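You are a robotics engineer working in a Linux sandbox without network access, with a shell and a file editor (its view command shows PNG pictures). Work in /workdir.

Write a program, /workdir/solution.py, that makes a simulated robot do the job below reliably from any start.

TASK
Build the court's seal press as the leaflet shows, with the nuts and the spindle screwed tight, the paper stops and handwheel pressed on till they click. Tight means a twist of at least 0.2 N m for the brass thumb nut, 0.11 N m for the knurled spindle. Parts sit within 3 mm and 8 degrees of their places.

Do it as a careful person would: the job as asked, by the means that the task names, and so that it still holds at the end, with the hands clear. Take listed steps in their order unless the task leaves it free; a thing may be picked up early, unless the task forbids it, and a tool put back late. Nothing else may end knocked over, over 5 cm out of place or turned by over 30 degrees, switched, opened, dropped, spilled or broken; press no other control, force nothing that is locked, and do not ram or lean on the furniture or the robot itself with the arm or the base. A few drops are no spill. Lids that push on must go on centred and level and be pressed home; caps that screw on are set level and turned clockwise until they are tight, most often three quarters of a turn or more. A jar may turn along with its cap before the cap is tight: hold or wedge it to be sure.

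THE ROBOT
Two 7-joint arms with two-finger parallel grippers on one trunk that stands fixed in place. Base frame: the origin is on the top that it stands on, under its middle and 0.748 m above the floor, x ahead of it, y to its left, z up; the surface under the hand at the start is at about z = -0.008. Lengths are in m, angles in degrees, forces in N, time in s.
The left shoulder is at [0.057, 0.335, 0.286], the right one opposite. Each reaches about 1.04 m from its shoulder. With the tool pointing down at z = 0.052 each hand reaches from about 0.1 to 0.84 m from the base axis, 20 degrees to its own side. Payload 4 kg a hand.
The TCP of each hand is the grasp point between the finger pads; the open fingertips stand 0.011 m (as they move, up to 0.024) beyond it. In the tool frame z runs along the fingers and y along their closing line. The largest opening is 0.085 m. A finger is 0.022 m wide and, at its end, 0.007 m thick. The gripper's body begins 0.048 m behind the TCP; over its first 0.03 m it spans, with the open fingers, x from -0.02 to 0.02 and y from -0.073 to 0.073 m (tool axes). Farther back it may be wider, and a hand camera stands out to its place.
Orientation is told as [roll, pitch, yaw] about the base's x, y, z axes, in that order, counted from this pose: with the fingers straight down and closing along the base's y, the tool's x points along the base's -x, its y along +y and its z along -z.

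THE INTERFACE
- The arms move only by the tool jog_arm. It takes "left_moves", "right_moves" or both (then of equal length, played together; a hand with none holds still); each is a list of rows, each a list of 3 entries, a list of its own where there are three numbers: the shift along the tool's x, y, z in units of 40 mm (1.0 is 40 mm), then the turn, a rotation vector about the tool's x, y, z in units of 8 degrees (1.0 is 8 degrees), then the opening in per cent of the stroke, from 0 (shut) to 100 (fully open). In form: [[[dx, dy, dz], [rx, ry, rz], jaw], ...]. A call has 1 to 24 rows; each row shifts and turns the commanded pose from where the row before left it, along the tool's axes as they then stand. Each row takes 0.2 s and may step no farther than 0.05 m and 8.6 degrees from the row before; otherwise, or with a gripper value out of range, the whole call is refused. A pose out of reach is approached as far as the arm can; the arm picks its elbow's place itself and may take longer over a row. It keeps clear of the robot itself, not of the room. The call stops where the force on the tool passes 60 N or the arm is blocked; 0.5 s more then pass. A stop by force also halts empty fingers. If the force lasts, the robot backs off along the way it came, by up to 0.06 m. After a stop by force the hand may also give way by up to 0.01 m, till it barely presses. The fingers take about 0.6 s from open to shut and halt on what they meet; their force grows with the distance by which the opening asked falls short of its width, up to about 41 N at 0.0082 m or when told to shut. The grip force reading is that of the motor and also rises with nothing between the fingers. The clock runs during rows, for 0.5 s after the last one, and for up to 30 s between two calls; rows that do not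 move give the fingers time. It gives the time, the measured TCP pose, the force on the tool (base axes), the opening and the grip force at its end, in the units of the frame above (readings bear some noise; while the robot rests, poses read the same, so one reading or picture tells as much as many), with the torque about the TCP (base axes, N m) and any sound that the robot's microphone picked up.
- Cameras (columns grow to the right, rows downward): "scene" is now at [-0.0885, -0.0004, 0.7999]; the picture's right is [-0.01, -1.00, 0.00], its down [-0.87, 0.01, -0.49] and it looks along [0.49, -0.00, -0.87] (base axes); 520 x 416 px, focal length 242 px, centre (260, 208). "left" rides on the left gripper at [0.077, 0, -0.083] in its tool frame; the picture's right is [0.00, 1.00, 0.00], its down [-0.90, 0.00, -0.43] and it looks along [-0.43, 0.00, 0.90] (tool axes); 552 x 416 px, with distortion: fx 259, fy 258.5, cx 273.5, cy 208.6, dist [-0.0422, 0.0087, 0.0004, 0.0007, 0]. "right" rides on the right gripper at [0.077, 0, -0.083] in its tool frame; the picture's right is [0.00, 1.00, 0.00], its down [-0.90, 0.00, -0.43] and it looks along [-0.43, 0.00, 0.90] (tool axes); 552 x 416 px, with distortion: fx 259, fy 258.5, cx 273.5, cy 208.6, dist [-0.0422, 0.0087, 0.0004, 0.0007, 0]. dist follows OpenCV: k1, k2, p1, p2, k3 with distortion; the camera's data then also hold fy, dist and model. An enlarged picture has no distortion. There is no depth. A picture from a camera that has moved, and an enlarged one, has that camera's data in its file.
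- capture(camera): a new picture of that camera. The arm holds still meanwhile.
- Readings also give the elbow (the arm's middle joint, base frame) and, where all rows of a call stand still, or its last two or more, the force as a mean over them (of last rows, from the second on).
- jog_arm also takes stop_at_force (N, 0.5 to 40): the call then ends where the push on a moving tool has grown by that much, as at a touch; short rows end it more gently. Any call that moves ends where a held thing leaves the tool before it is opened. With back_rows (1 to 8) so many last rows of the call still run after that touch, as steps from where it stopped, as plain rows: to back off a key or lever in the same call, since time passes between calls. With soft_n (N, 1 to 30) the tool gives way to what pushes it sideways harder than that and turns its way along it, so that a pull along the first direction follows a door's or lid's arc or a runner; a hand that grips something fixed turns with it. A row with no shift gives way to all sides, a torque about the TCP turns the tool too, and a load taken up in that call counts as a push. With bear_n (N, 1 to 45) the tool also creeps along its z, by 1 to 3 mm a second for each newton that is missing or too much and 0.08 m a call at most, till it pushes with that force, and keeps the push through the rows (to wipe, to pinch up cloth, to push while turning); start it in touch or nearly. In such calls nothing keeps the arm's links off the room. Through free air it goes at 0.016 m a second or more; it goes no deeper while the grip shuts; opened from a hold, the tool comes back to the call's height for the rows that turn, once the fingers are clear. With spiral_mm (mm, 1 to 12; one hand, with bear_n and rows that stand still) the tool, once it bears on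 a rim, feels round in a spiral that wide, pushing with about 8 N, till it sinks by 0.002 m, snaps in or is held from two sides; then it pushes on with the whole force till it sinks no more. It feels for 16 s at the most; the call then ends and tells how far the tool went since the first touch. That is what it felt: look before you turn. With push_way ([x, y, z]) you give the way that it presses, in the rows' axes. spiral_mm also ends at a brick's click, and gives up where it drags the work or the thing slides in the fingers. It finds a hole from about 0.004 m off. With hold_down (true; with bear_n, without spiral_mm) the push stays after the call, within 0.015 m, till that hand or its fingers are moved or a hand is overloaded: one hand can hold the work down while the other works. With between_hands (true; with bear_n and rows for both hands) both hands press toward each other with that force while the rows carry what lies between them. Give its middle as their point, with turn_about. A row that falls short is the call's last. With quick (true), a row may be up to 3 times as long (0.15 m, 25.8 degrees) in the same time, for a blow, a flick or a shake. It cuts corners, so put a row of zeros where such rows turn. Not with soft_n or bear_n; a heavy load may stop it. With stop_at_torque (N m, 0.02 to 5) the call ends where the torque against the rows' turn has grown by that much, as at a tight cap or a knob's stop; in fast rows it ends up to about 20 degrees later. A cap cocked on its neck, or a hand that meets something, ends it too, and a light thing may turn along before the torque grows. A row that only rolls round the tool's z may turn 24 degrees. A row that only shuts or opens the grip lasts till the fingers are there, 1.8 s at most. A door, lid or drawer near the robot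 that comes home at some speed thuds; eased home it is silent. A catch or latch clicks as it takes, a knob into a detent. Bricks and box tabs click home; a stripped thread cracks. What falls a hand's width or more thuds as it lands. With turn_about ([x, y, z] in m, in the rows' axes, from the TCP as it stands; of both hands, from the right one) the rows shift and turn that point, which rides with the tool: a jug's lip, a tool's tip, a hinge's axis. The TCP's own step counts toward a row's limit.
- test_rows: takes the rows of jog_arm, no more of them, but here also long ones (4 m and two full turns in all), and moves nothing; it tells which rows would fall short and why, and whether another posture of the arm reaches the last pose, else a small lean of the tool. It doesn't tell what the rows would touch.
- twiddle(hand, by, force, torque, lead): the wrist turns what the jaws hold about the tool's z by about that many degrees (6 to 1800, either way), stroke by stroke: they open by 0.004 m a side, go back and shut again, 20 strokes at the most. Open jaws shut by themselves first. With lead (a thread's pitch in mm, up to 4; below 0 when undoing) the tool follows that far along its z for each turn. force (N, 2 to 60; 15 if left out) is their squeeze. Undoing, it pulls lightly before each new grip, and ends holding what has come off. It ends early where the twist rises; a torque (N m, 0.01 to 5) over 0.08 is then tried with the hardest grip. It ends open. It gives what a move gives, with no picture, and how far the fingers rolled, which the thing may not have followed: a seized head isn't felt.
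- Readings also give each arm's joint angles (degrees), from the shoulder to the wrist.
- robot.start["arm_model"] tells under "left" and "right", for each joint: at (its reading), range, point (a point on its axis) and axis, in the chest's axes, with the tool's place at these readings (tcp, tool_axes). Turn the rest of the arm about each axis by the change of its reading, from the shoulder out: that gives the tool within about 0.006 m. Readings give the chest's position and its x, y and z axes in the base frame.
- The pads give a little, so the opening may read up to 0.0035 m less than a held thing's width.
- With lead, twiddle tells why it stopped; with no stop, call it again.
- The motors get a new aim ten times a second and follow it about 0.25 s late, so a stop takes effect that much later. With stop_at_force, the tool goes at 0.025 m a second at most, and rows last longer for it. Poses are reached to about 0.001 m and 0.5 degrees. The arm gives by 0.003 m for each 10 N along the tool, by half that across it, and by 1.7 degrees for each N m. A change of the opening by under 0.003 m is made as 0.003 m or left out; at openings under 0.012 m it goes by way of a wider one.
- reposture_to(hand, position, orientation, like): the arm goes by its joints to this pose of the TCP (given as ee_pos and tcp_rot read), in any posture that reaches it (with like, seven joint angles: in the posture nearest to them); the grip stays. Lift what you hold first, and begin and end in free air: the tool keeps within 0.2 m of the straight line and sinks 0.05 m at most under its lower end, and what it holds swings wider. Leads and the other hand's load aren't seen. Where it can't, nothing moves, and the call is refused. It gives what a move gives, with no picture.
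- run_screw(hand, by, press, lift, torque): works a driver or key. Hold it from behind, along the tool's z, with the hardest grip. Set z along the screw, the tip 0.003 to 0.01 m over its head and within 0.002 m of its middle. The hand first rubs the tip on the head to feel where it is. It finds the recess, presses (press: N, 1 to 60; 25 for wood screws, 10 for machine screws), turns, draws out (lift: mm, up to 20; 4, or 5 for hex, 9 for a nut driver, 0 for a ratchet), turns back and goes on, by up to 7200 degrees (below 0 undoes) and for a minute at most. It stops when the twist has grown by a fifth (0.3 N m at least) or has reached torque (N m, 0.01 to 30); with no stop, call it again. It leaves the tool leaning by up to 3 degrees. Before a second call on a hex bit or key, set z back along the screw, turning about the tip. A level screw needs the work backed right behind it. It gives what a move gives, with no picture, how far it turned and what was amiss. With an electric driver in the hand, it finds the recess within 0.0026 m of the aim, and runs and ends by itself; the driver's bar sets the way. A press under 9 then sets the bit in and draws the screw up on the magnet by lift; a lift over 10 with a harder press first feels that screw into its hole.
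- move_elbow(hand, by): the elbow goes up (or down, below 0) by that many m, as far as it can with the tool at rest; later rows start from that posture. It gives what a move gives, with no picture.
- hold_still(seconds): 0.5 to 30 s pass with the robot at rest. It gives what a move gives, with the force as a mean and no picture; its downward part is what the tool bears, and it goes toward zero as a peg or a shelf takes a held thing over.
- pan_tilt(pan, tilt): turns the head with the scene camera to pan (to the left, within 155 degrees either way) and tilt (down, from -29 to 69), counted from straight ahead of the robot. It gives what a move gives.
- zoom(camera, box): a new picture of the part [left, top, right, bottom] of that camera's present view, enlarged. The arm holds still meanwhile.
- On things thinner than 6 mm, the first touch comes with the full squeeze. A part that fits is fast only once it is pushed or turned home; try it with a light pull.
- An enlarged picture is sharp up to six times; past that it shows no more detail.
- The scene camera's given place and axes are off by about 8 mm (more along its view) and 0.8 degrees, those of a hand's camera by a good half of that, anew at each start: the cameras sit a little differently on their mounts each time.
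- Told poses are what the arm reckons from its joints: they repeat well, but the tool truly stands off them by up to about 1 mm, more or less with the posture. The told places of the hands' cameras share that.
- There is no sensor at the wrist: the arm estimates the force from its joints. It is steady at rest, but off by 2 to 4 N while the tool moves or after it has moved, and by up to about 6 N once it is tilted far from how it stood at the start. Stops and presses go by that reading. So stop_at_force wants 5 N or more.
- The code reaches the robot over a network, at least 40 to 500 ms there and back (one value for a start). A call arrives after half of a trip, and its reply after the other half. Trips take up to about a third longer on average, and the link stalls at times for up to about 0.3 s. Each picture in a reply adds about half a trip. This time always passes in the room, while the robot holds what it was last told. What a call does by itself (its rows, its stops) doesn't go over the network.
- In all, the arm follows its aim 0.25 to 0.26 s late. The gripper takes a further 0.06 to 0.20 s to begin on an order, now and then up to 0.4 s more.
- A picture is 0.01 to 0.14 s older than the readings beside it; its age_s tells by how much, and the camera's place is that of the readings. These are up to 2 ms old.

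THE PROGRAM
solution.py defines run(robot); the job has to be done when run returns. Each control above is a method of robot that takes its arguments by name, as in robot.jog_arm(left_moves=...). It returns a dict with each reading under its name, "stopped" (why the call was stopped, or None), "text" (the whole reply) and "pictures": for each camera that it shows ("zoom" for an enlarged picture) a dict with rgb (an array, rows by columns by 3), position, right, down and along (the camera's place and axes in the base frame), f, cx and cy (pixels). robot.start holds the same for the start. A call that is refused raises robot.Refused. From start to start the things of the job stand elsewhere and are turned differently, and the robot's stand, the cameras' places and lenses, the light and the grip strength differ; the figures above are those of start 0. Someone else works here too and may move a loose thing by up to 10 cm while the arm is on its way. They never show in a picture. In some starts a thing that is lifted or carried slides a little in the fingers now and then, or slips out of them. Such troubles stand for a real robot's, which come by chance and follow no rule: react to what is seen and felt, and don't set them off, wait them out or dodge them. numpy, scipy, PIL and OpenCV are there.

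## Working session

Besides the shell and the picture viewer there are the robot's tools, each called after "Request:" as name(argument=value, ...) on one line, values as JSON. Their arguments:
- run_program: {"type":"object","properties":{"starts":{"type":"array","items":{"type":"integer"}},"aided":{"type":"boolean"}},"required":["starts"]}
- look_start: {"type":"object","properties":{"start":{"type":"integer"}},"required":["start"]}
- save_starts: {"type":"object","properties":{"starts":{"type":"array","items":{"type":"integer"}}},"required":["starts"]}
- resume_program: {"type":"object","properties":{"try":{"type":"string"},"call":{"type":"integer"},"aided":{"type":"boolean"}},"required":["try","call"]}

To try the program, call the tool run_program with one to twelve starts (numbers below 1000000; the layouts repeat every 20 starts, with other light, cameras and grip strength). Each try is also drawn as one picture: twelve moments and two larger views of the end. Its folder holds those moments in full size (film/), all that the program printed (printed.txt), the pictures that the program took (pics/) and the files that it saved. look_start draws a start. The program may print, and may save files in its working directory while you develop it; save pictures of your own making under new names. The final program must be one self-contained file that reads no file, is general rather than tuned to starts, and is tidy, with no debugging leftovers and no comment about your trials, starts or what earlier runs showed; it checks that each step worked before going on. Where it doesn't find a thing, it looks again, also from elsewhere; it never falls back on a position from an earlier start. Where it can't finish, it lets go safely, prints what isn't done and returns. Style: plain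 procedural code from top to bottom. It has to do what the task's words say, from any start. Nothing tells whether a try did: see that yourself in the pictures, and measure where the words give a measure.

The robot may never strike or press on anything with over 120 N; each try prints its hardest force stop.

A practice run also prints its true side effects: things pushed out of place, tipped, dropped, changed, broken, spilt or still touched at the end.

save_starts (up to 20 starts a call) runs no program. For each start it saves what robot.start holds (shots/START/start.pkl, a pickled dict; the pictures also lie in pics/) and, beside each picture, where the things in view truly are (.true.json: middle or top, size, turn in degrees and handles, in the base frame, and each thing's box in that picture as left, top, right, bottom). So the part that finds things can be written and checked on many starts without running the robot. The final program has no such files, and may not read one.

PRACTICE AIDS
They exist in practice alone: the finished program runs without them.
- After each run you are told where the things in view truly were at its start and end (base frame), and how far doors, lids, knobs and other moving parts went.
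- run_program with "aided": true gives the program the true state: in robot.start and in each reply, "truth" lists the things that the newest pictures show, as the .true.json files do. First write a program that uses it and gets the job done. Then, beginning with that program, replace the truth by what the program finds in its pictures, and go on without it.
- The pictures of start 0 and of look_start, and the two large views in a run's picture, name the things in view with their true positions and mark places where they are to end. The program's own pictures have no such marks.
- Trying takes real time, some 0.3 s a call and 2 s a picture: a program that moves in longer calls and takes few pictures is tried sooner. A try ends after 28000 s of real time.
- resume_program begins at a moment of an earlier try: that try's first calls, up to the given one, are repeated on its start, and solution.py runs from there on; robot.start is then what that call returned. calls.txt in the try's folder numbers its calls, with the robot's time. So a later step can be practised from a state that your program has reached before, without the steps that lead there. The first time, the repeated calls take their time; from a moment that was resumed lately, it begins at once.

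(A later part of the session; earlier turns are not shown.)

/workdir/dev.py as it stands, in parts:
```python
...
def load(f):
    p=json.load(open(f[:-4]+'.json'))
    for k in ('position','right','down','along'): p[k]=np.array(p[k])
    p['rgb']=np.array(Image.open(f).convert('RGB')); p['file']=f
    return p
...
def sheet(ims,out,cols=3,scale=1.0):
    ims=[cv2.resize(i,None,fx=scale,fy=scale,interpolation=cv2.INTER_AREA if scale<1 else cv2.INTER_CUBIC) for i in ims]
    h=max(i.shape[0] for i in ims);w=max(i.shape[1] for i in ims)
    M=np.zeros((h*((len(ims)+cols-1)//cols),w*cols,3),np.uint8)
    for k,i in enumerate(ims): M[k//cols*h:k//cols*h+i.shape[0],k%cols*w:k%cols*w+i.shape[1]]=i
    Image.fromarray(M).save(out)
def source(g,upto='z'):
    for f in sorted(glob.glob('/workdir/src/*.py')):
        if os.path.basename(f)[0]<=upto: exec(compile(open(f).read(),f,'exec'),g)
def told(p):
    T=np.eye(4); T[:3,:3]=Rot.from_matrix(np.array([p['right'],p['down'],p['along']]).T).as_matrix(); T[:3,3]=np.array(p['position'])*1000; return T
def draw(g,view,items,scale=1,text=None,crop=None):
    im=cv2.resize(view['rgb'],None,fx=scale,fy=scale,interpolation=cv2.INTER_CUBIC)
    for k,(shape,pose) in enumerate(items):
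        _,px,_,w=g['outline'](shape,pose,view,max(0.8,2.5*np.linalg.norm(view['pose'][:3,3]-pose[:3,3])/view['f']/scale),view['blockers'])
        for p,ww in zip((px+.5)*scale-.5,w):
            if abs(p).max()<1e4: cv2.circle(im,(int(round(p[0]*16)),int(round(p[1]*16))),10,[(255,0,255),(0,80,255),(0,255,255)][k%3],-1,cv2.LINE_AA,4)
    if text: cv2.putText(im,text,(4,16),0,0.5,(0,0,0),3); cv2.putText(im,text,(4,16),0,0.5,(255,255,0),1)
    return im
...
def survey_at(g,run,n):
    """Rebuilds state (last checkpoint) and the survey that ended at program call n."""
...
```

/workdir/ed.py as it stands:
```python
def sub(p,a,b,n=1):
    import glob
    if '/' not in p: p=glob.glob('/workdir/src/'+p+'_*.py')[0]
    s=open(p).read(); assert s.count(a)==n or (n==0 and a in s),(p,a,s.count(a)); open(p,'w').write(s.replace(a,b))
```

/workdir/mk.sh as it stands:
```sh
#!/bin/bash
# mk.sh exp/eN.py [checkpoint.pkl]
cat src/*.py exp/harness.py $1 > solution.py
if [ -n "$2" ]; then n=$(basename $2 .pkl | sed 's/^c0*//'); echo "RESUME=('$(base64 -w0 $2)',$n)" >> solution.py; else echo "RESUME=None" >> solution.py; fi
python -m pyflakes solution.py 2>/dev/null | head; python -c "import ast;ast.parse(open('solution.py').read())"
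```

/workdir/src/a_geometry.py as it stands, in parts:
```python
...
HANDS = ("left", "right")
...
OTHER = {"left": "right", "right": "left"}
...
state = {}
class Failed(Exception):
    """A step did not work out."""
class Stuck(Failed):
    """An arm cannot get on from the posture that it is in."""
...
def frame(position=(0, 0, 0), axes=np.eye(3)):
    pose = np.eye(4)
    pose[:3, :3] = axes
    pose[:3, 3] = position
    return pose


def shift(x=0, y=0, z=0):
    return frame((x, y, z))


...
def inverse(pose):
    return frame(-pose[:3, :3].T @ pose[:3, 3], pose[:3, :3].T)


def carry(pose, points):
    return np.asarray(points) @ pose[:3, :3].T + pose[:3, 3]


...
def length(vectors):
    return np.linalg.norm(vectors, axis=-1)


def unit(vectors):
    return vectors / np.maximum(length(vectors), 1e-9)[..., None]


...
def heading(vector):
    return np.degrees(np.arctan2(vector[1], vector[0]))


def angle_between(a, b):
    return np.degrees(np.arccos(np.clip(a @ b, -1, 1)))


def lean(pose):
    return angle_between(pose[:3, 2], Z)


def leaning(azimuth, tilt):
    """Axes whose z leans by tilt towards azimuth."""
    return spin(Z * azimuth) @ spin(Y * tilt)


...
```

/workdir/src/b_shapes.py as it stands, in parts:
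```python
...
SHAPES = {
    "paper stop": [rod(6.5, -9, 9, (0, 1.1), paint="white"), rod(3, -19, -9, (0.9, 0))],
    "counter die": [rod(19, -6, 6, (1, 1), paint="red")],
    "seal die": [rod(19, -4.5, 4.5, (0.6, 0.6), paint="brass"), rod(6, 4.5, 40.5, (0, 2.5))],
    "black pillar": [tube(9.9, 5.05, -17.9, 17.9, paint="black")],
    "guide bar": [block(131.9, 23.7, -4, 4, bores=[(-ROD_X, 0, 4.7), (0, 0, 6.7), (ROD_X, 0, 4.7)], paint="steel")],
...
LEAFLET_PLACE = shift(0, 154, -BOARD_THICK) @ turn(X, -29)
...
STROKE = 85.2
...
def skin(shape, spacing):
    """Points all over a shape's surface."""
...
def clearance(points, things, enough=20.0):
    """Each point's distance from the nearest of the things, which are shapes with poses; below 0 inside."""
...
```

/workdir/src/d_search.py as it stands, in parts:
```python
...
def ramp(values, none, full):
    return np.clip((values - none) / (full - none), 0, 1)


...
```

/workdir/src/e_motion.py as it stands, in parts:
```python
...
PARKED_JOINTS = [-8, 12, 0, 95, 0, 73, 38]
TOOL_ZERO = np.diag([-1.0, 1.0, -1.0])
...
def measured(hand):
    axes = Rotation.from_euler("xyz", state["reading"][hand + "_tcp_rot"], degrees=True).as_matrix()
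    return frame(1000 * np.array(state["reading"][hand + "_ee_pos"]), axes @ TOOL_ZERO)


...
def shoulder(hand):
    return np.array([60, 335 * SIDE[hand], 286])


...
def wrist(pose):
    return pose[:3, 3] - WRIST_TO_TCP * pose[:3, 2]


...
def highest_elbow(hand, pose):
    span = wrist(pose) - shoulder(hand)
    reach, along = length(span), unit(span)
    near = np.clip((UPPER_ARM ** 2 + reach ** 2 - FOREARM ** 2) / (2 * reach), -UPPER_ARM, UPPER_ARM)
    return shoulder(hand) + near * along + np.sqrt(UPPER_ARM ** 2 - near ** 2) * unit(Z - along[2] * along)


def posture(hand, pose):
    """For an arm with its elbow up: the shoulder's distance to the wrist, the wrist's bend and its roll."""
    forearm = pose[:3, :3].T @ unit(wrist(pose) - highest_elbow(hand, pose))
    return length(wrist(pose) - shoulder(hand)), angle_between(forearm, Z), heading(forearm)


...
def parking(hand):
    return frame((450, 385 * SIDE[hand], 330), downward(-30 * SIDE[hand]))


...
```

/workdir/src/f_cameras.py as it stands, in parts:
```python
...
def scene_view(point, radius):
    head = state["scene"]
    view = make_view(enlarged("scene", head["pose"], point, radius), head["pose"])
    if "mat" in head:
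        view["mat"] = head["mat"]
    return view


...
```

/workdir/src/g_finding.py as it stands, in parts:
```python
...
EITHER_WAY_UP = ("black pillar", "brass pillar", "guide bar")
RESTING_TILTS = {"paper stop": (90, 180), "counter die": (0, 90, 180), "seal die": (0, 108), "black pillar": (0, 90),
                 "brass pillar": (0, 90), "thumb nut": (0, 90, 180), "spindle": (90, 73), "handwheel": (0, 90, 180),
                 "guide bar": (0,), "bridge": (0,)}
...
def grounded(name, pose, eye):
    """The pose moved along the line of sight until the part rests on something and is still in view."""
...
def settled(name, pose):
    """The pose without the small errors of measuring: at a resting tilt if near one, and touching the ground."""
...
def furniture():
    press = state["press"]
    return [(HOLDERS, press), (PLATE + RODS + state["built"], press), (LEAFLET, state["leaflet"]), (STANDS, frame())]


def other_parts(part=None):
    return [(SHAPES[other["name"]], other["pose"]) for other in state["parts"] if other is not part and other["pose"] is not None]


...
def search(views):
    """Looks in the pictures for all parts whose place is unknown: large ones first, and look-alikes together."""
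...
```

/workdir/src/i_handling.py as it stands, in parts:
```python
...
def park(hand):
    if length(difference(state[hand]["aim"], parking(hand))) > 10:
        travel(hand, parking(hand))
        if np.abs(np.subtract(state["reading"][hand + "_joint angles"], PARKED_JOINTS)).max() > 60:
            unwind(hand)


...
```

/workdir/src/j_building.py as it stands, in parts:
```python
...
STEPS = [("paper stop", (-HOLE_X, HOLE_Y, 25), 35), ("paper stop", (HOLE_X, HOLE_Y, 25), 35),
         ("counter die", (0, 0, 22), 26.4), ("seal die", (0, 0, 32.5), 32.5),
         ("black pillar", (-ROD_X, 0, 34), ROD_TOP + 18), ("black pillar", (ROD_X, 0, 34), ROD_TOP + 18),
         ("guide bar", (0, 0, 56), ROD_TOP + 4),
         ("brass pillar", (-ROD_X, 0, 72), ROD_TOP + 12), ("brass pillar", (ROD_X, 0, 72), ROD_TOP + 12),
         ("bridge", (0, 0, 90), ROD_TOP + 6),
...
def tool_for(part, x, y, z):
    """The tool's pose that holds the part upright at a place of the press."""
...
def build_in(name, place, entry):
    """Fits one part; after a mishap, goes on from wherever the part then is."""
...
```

```bash
cd /workdir && cat > /tmp/e.py <<'EOF'
import sys; sys.path.insert(0,'/workdir')
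from ed import sub
sub('e','''    """For an arm with its elbow up: the shoulder's distance to the wrist, the wrist's bend and its roll."""
    forearm = pose[:3, :3].T @ unit(wrist(pose) - highest_elbow(hand, pose))
    return length(wrist(pose) - shoulder(hand)), angle_between(forearm, Z), heading(forearm)
''','''    """For an arm with its elbow up: the shoulder's distance to the wrist, the wrist's bend, its roll and the forearm's twist."""
    span, forearm = (pose[:3, :3].T @ (wrist(pose) - joint) for joint in (shoulder(hand), highest_elbow(hand, pose)))
    forearm = unit(forearm)
    twist = angle_between(unit(Z - forearm[2] * forearm), unit((span @ forearm) * forearm - span))
    return length(span), angle_between(forearm, Z), heading(forearm), twist
''')
sub('e','''    reach, bend, roll = posture(hand, pose)
    return min(reach - 256, 712 - reach, bend - 18, 108 - bend, 162 - abs(roll)) > -grace
''','''    reach, bend, roll, twist = posture(hand, pose)
    apart = min(length((point - shoulder(OTHER[hand]))[:2]) for point in (pose[:3, 3], wrist(pose)))
    return min(reach - 256, 712 - reach, bend - 18, 108 - bend, 162 - abs(roll), 125 - twist, apart - 205) > -grace
''')
sub('h','reach, bend, roll = posture(hand, tool)','reach, bend, roll, twist = posture(hand, tool)')
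sub('h','''+ 0.4 * ramp(bend, 45, 18) + np.sum''','''+ 0.2 * ramp(bend, 30, 18) + 0.4 * ramp(twist, 70, 125)
            + np.sum''')
sub('h','raise Failed(f"the {hand} hand finds no clear way")','raise Stuck(f"the {hand} hand finds no clear way")')
EOF
python /tmp/e.py; cat > exp/dry.py <<'EOF'
"""kinematic dry run of the whole planning"""
import os,sys; os.environ['OPENBLAS_NUM_THREADS']='1'
from dev import *
import time,builtins,types
source(globals()); G=globals(); LOG=[]
def fake(h,pose):
    state['reading'].update({h+'_ee_pos':pose[:3,3]/1000,h+'_tcp_rot':Rotation.from_matrix(pose[:3,:3]@TOOL_ZERO).as_euler('xyz',degrees=True),h+'_elbow':highest_elbow(h,pose)/1000,h+'_joint angles':PARKED_JOINTS}); state[h]['aim']=pose
def opening(h): return max([state[h]['jaw']*STROKE/100]+[p['width'] for p in state['parts'] if p['hand']==h])
def go(h,*poses,**k): fake(h,poses[-1])
def order(*a,**k): pass
def unwind(h): fake(h,parking(h))
def look_over():
    for h in HANDS: park(h)
def hand_view(h,*a): return {'pose':measured(h)@state[h]['mount'],'tool':measured(h)}
def sightings_at(*a): return []
def fit(shape,pose,*a,**k): return pose,1,None
def merit(*a): return 1
def pattern_shows(pose,view): return 0
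def held_pose(part,tool,*a): return tool@part['hold']
def sketch(*a): pass
def truth_error(*a): return ''
def lower(part,place): go(part['hand'],tool_for(part,*place))
def twist(*a): return True
def force(h): state['clicked']=True; return 0
def print(*a):
    s=' '.join(map(str,a))
    if a[0]=='grasp':
        g=a[1]; LOG.append(g['hand'][0]+{'ready':'','pass on':'P','set down':'S'}[g['route']]+(str(a[-1]) if a[-1] else ''))
    elif s.startswith(('Trying','stuck')): LOG.append('<'+s.split(': ')[-1]+'>')
    elif a[0]=='passing at' and a[-1]>1.3: LOG.append(f'(pc{a[-1]})')
def one(a):
    s,seed=a
    state.clear(); state.update(pickle.load(open(f'/workdir/st/state{s}.pkl','rb'))); state['reading']={}; state.update(dice=np.random.default_rng(0),clicked=False,mirages=[],robot=types.SimpleNamespace(Refused=KeyboardInterrupt)); state['leaflet']=state['press']@shift({12:-21.5,18:-14}.get(s,0))@LEAFLET_PLACE
    for h in HANDS: fake(h,parking(h)); state[h]['way out']=None
    rng=np.random.default_rng(seed*100+s); line=f'{s:2d} '; T=0
    for p in state['parts']: p.update(hand=None,tries=0)
    for step in STEPS:
        LOG.clear(); t=time.time(); name=step[0]; tag=''
        if seed:   # throw the part somewhere
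            for p in [p for p in state['parts'] if p['name']==name]:
                while True:
                    pose=state['press']@shift(*rng.uniform((-400,-170),(400,130)))@frame(axes=leaning(rng.uniform(0,360),rng.choice(RESTING_TILTS[name])))
                    pose=settled(name,grounded(name,shift(z=20)@pose,pose[:3,3]+Z*900))
                    if clearance(carry(pose,skin(SHAPES[name],3)),furniture()+other_parts(p)).min()>-0.3: break
                p['pose']=pose; tag+=f"{pose[:2,3].round().astype(int)}{lean(pose):.0f}"
        try: build_in(*step)
        except Failed as e:
            LOG.append('GIVEUP'); state['parts'].remove([p for p in state['parts'] if p['name']==name][0]) if False else None
            k=[i for i,p in enumerate(state['parts']) if p['name']==name][0]; state['parts'].pop(k)
        t=time.time()-t; T+=t; txt=','.join(dict.fromkeys(LOG) if len(LOG)>8 else LOG)
        if not seed: line+=txt+(f'[{t:.0f}s]' if t>12 else '')+' '
        elif '<' in txt or t>25: line+=f'\n    {name}{tag} {txt[:260]} {t:.0f}s'
    return line+f' T={T:.0f}'
if __name__=='__main__':
    from multiprocessing import Pool
    with Pool(2) as p:
        for l in p.imap(one,[(s,int(sys.argv[1])) for s in list(map(int,sys.argv[2:])) or range(20)]): builtins.print(l,flush=True)
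EOF
time PYTHONPATH=$PYTHONPATH:. timeout 570 python exp/dry.py 0 | cut -c1-400
```

```text
 0 lP8 rP8 r l lP22 r l l r r l l23 lP8 r  T=30
 1 lP22 rP15 r r l r l l rP23 r lS7,l lS14,l lP15 l  T=33
 2 lS8,lP8 rP8 l r r r l l lP38 r r rS15,r lS8,lP l  T=44
 3 rP15 lP52 l l r r l r rP30 r lS22,l l lS15,lP[19s] l  T=45
 4 lP23 rP15 lS22,l l lP15 l r r l r l l lS22,lP l  T=37
 5 lP15 rP7 r r lP22 rP7 l r rP r r l lP l  T=34
 6 lP rP23 l l r rP30 l r rP22 r r l lP30 l  T=28
 7 lP15 rS,rP8 l r l rP22 l l r r l l rP l  T=34
 8 rP rS38,rP r l r l l l l r lS23,l rS30,r lP8 l  T=35
 9 lS30,lP8 rP22 l l lP22 rP23,(pc1.34) l r r r l r rP22 l  T=34
10 rP rP8 r l l rP22 l r rP15 r lS2,l rS15,r lP l  T=40
11 lP8 rP15 r l rP22 lP37 l l rP30 r r rS15,r lP22 l  T=41
12 lP22 rP52 l l rP30 lP1 l l rP23 r l l23 lP r  T=31
13 lP22 rP8 r l r r l l rP23 r r l rS,rP[13s] l  T=38
14 lS15,lP rP20 r l r lP30 l r r r lS7,l l lP r  T=39
15 lP8 rP15 r l r r l l rP15,(pc1.4) r r r lP r  T=29
16 lP8 rS30,rP8 l l l rP37 l r rP r lS15,l rS22,r lP8 r  T=42
17 lP15 lP r l lP7,(pc1.84) rP15 l r r r r l42 lP8 r  T=35
18 lP15 rP15 r l r l l l rP22 r lS8,l rS22,r lP r  T=33
19 lP23 rP15 r r l rP30 l l l r lS7,l r43 lP l  T=31/workdir/src/i_handling.py:16: UserWarning: Gimbal lock detected. Setting third angle to zero since it is not possible to uniquely determine all angles.
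  go(hand, *plan_way(hand, goal, part), step=step)
/workdir/src/i_handling.py:36: UserWarning: Gimbal lock detected. Setting third angle to zero since it is not possible to uniquely determine all angles.
  go(hand, way_out, step=15)
/workdir/src/i_handling.py:16: UserWarning: Gimbal lock detected. Setting third angle to zero since it is not possible to uniquely determine all angles.
  go(hand, *plan_way(hand, goal, part), step=step)
/workdir/src/i_handling.py:36: UserWarning: Gimbal lock detected. Setting third angle to zero since it is not possible to uniquely determine all angles.
  go(hand, way_out, step=15)
/workdir/src/i_handling.py:30: UserWarning: Gimbal lock detected. Setting third angle to zero since it is not possible to uniquely determine all angles.
  go(hand, goal, step=20)
/workdir/src/i_handling.py:250: UserWarning: Gimbal lock detected. Setting third angle to zero since it is not possible to uniquely determine all angles.
  go(taker, seen @ inverse(hold), step=5, free=False, stop_at_force=10)

real	5m57.655s
user	11m46.237s
sys	0m0.277s
```

```bash
cd /workdir && time PYTHONPATH=$PYTHONPATH:. timeout 575 python exp/det.py | cut -c1-200
```

```text
['paper stop', 'counter die', 'seal die', 'black pillar', 'guide bar', 'brass pillar', 'bridge', 'thumb nut', 'spindle', 'handwheel']
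 0  26s 65 54 [26]| 70(e2,t180) [ 0]| 75 [28]| 75 69 [24]| 55 [22]| 68 66 [28]| 72 [ 0]| 77 65 [32]| 42 [26]| 72 [ 0]| 
 1  26s 44 39 [15]| 65(e1,t180) [ 0]| 67 [25]| 75 74 [18]| 52 [21]| 72 66 [ 0]| 72 [ 0]| 72 67 [ 0]| 47 [23]| 72 [ 0]| 
 2  27s 58 42 [28]| 63 [20]| 65 [24]| 73 69 [26]| 59 [20]| 69 48 [40]| 72 [ 0]| 75 72 [32]| 48 [25]| 71 [16]| 
 3  27s 46 45 [16]| 68(e1,t180) [ 0]| 70 [ 0]| 76 73 [27]| 54 [19]| 76 70 [ 0]| 73 [ 0]| 76 75 [ 0]| 44 [22]| 70 [15]| 
 4  26s 46 45 [25]| 66 [ 0]| 67 [34]| 78 66 [27]| 58 [21]| 66 65 [32]| 76 [ 0]| 77 58 [38]| 51 [20]| 71 [13]| 
 5  27s 52 45 [27]| 69(e1,t180) [ 0]| 67 [25]| 77 73 [ 0]| 53 [25]| 71 68 [ 0]| 76 [ 0]| 77 76 [ 0]| 47 [25]| 73 [ 0]| 
 6  24s 59 48 [ 6]| 66 [ 0]| 72 [21]| 76 73 [15]| 56 [15]| 73 69 [32]| 70 [ 0]| 75 73 [23]| 52 [30]| 72 [31]| 
 7  25s 49 47 [23]| 71 [ 0]| 72 [14]| 77 69 [13]| 57 [21]| 70 69 [26]| 78 [ 0]| 76 76 [21]| 50 [24]| 72 [13]| 
 8  23s 46 43 [30]| 65 [ 0]| 73 [26]| 77 71 [25]| 51 [21]| 68 64 [30]| 73 [ 0]| 79 77 [18]| 46 [23]| 73 [29]| 
 9  30s 64(e3,t0) 57 [ 0]| 63(e3,t0) [ 0]| 68(e3,t0) [32]| 74(e3,t0) 70(e3,t0) [26]| 54(e3,t0) [25]| 67(e3,t0) 59(e3,t0) [ 0]| 74(e3,t0) [ 0]| 73(e3,t0) 72 [39]| 46(e3,t0) [26]| 64 [31]| 
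10  29s 60 51 [ 0]| 72 [22]| 76 [22]| 79 75 [24]| 52 [26]| 70 66 [29]| 76 [ 0]| 75 57 [22]| 44 [25]| 73 [ 0]| 
11  25s 53 52 [16]| 73(e1,t180) [ 0]| 71 [21]| 81 72 [22]| 58 [22]| 70 69 [42]| 77 [ 0]| 75 74 [36]| 55 [ 0]| 72 [29]| 
12  30s 60(e3,t0) 52 [ 0]| 74 [23]| 77 [23]| 81 54(e3,t0) [24]| 52(e3,t0) [17]| 71 70 [24]| 75 [ 0]| 78 66(e3,t1) [18]| 56 [21]| 71 [21]| 
13  26s 61 53 [26]| 73(e1,t180) [24]| 75 [20]| 78 74 [26]| 61 [18]| 69 68 [35]| 77 [ 0]| 76 75 [ 0]| 56 [23]| 72 [17]| 
14  27s 60 58 [24]| 68 [ 0]| 72 [29]| 78 67 [16]| 48 [21]| 67 63 [32]| 75 [ 0]| 76 69 [30]| 50 [20]| 69 [28]| 
15  26s 60 48 [28]| 61(e1,t180) [21]| 73 [27]| 78 70 [28]| 60 [21]| 69 67 [42]| 74 [ 0]| 73 63 [28]| 51 [25]| 69 [ 0]| 
16  25s 55(e3,t0) 46 [20]| 62 [19]| 63 [22]| 76 75 [31]| 53 [24]| 65 63(e3,t0) [40]| 71 [ 0]| 72 72 [32]| 37 [23]| 70 [33]| 
17  24s 46 46 [28]| 60 [ 0]| 66 [21]| 74 66 [19]| 53 [26]| 63 63 [32]| 74 [ 0]| 73 57 [24]| 47 [26]| 72 [16]| 
18  20s 48 46 [21]| 64(e1,t180) [ 0]| 69 [18]| 77 75 [18]| 45 [18]| 69 65 [33]| 71 [ 0]| 74 73 [22]| 44 [21]| 70 [ 0]| 
19  25s 52 49 [23]| 71(e1,t180) [ 0]| 73 [32]| 74 74 [23]| 60 [21]| 71 68 [41]| 74 [ 0]| 72 65 [34]| 53 [24]| 72 [32]| 
real	4m32.458s
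user	8m54.338s
sys	0m0.526s
```

```bash
cd /workdir && python - <<'EOF'
from ed import sub
sub('g','''    widest = 180 if name in EITHER_WAY_UP else 360
    ways = [leaning(azimuth, tilt) for tilt in RESTING_TILTS[name] for azimuth in range(0, widest if tilt % 180 else 1, 15)]
''','''    widest = 180 if name in (*EITHER_WAY_UP, "counter die") else 360
    ways = [leaning(azimuth, tilt) for tilt in RESTING_TILTS[name] if tilt < widest
            for azimuth in range(0, widest if tilt % 180 else 1, 15)]
''')
EOF
cat >> dev.py <<'EOF'
def hand_views(g,run,lo,hi):
    """Rebuilds the hand views taken between two program calls (state must be loaded)."""
    d='/workdir/runs/'+run; st=g['state']
    calls=[l.split() for l in open(d+'/log.txt') if l[0]!=' ' and l.split()[1:2]==['zoom']]
    fs=sorted(glob.glob(d+'/pics/*zoom.png'),key=lambda f:int(os.path.basename(f).split('_')[0]))[-len(calls):]; out=[]
    for (c,_,h),f in zip(calls,fs):
        if lo<=int(c)<=hi and h!='scene':
            p=load(f); tool=told(p)@g['inverse'](st[h]['told mount']); sh,pl=g['pads'](85)
            v=g['make_view'](p,tool@st[h]['mount'],[(g['fingers'](85),tool),(sh,tool@pl)]+g['furniture']()); v.update(tool=tool,mat=st[h]['mat'],call=int(c)); out.append(v)
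    return out
EOF
grep -n "not to be found\|CHECKPOINT" runs/022_start28/out.txt | head -5 | cut -c1-100; cat > exp/t.py <<'EOF'
from dev import *
import time
source(globals()); G=globals()
views=survey_at(G,'022_start28',260)
print([(p['name']) for p in state['parts'] if p['pose'] is None])
ims=[]
for v in hand_views(G,'022_start28',200,300)[:12]:
    for p in state['parts']:
        if p['name']=='paper stop': p['pose']=None
    t=time.time(); search([v]); f=sorted(state['found'],key=lambda s:-s[0])[:3]
    print(v['call'],round(time.time()-t),[(round(s,2),n,carry(inverse(state['press']),p[:3,3]).round().tolist(),round(lean(p))) for s,n,p in f])
    ims.append(draw(G,v,[(SHAPES[n],p) for s,n,p in f[:2]],text=str(v['call'])))
sheet(ims[:8],'v/a.png',4,0.65)
EOF
PYTHONPATH=$PYTHONPATH:. python exp/t.py | sed 's/np.float64//g'
```

```text
21:[42 88s] CHECKPOINT paper stop
65:[164 366s] CHECKPOINT paper stop
70:[261 545s] Trying the paper stop again: the paper stop is not to be found.
75:[318 654s] Trying the paper stop again: the paper stop is not to be found.
89:[498 1000s] Trying the paper stop again: the paper stop is not to be found.
['paper stop']
200 1 [((0.18), 'paper stop', [-126.0, 157.0, 8.0], 160), ((0.15), 'paper stop', [-125.0, 158.0, 8.0], 160), ((0.12), 'paper stop', [-110.0, 145.0, 6.0], 91)]
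202 1 [((0.21), 'paper stop', [-163.0, 159.0, 6.0], 45), ((0.21), 'paper stop', [-165.0, 158.0, 7.0], 137), ((0.21), 'paper stop', [-162.0, 158.0, 7.0], 137)]
225 6 [((0.54), 'paper stop', [11.0, 41.0, 22.0], 90), ((0.5), 'paper stop', [11.0, 41.0, 22.0], 90), ((0.47), 'paper stop', [8.0, 45.0, 35.0], 23)]
228 8 [((0.51), 'paper stop', [11.0, 40.0, 22.0], 90), ((0.47), 'paper stop', [11.0, 40.0, 22.0], 90), ((0.4), 'paper stop', [8.0, 41.0, 31.0], 45)]
231 6 [((0.46), 'paper stop', [10.0, 41.0, 22.0], 90), ((0.44), 'paper stop', [10.0, 41.0, 22.0], 91), ((0.36), 'paper stop', [10.0, 41.0, 25.0], 114)]
233 7 [((0.52), 'paper stop', [10.0, 41.0, 22.0], 90), ((0.52), 'paper stop', [10.0, 41.0, 22.0], 90), ((0.49), 'paper stop', [10.0, 41.0, 22.0], 91)]
236 5 [((0.48), 'paper stop', [-171.0, 44.0, 16.0], 45), ((0.46), 'paper stop', [-173.0, 49.0, 19.0], 22), ((0.4), 'paper stop', [-169.0, 38.0, 9.0], 115)]
238 4 [((0.38), 'paper stop', [-167.0, 49.0, 11.0], 159), ((0.38), 'paper stop', [-167.0, 49.0, 11.0], 159), ((0.37), 'paper stop', [-168.0, 49.0, 19.0], 22)]
240 0 []
243 3 [((0.34), 'paper stop', [85.0, 56.0, 23.0], 45), ((0.32), 'paper stop', [86.0, 59.0, 25.0], 22), ((0.31), 'paper stop', [83.0, 49.0, 17.0], 68)]
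245 4 [((0.35), 'paper stop', [143.0, -91.0, 19.0], 23), ((0.35), 'paper stop', [243.0, -0.0, 19.0], 21), ((0.28), 'paper stop', [82.0, -38.0, 16.0], 114)]
247 3 [((0.37), 'paper stop', [159.0, -83.0, 19.0], 22), ((0.32), 'paper stop', [159.0, -84.0, 11.0], 137), ((0.31), 'paper stop', [159.0, -84.0, 16.0], 45)]
```

View /workdir/v/a.png

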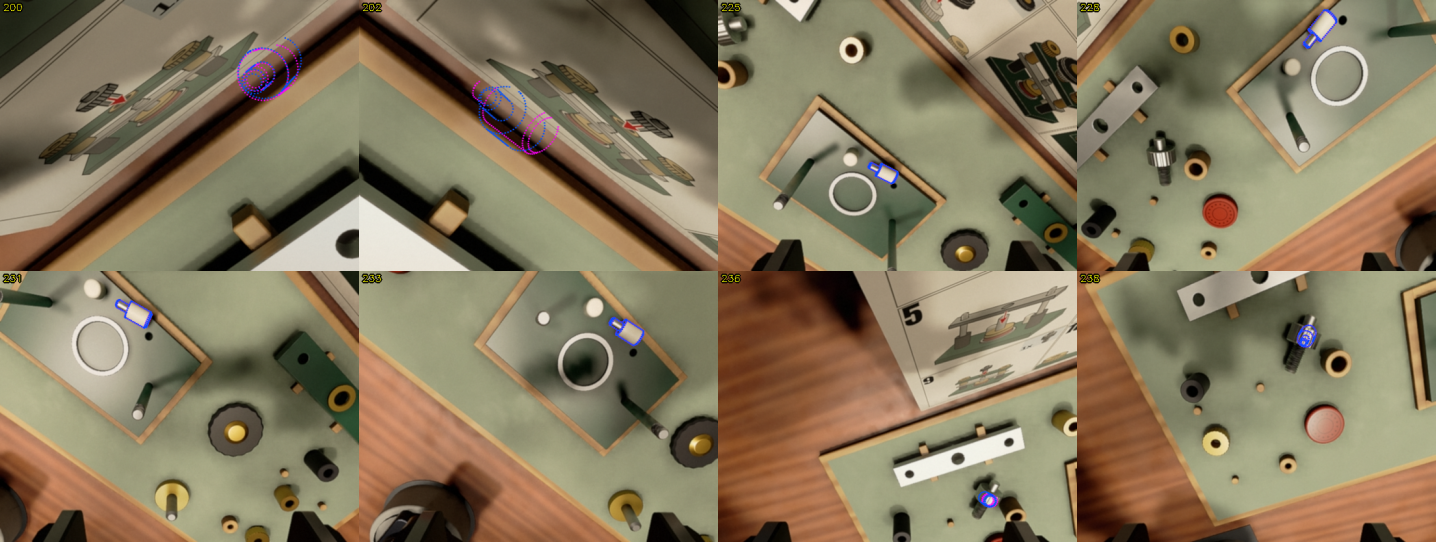

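```bash
cd /workdir && python - <<'EOF'
from ed import sub
sub('g','def search(views):','def search(views, least=0.27):')
sub('g','score > 0.27 and','score > least and')
sub('g','(0.93 if tilt % 90 else 1)','(0.9 if tilt % 90 else 1)')
sub('i','''    press = state["press"]
    search([scene_view(carry(press, (x, y, 0)), 130) for x in range(-520, 521, 260) for y in (-260, -85, 115, 290)
            if abs(x) > 300 or abs(y) > 200])
''','''    press, views = state["press"], []
    search([scene_view(carry(press, (x, y, 0)), 130) for x in range(-520, 521, 260) for y in (-260, -85, 115, 290)
            if abs(x) > 300 or abs(y) > 200], 0.33)
''')
sub('i','''        search([hand_view(hand, point, 130, furniture())])
''','''        views.append(hand_view(hand, point, 130, furniture()))
        search(views[-1:], 0.45)
    search(views)
''')
EOF
./mk.sh exp/none.py; (PYTHONPATH=$PYTHONPATH:. nice python -W ignore exp/dry.py 1 > /tmp/dry1.txt 2>&1 &)
```

```text
(no output)
```

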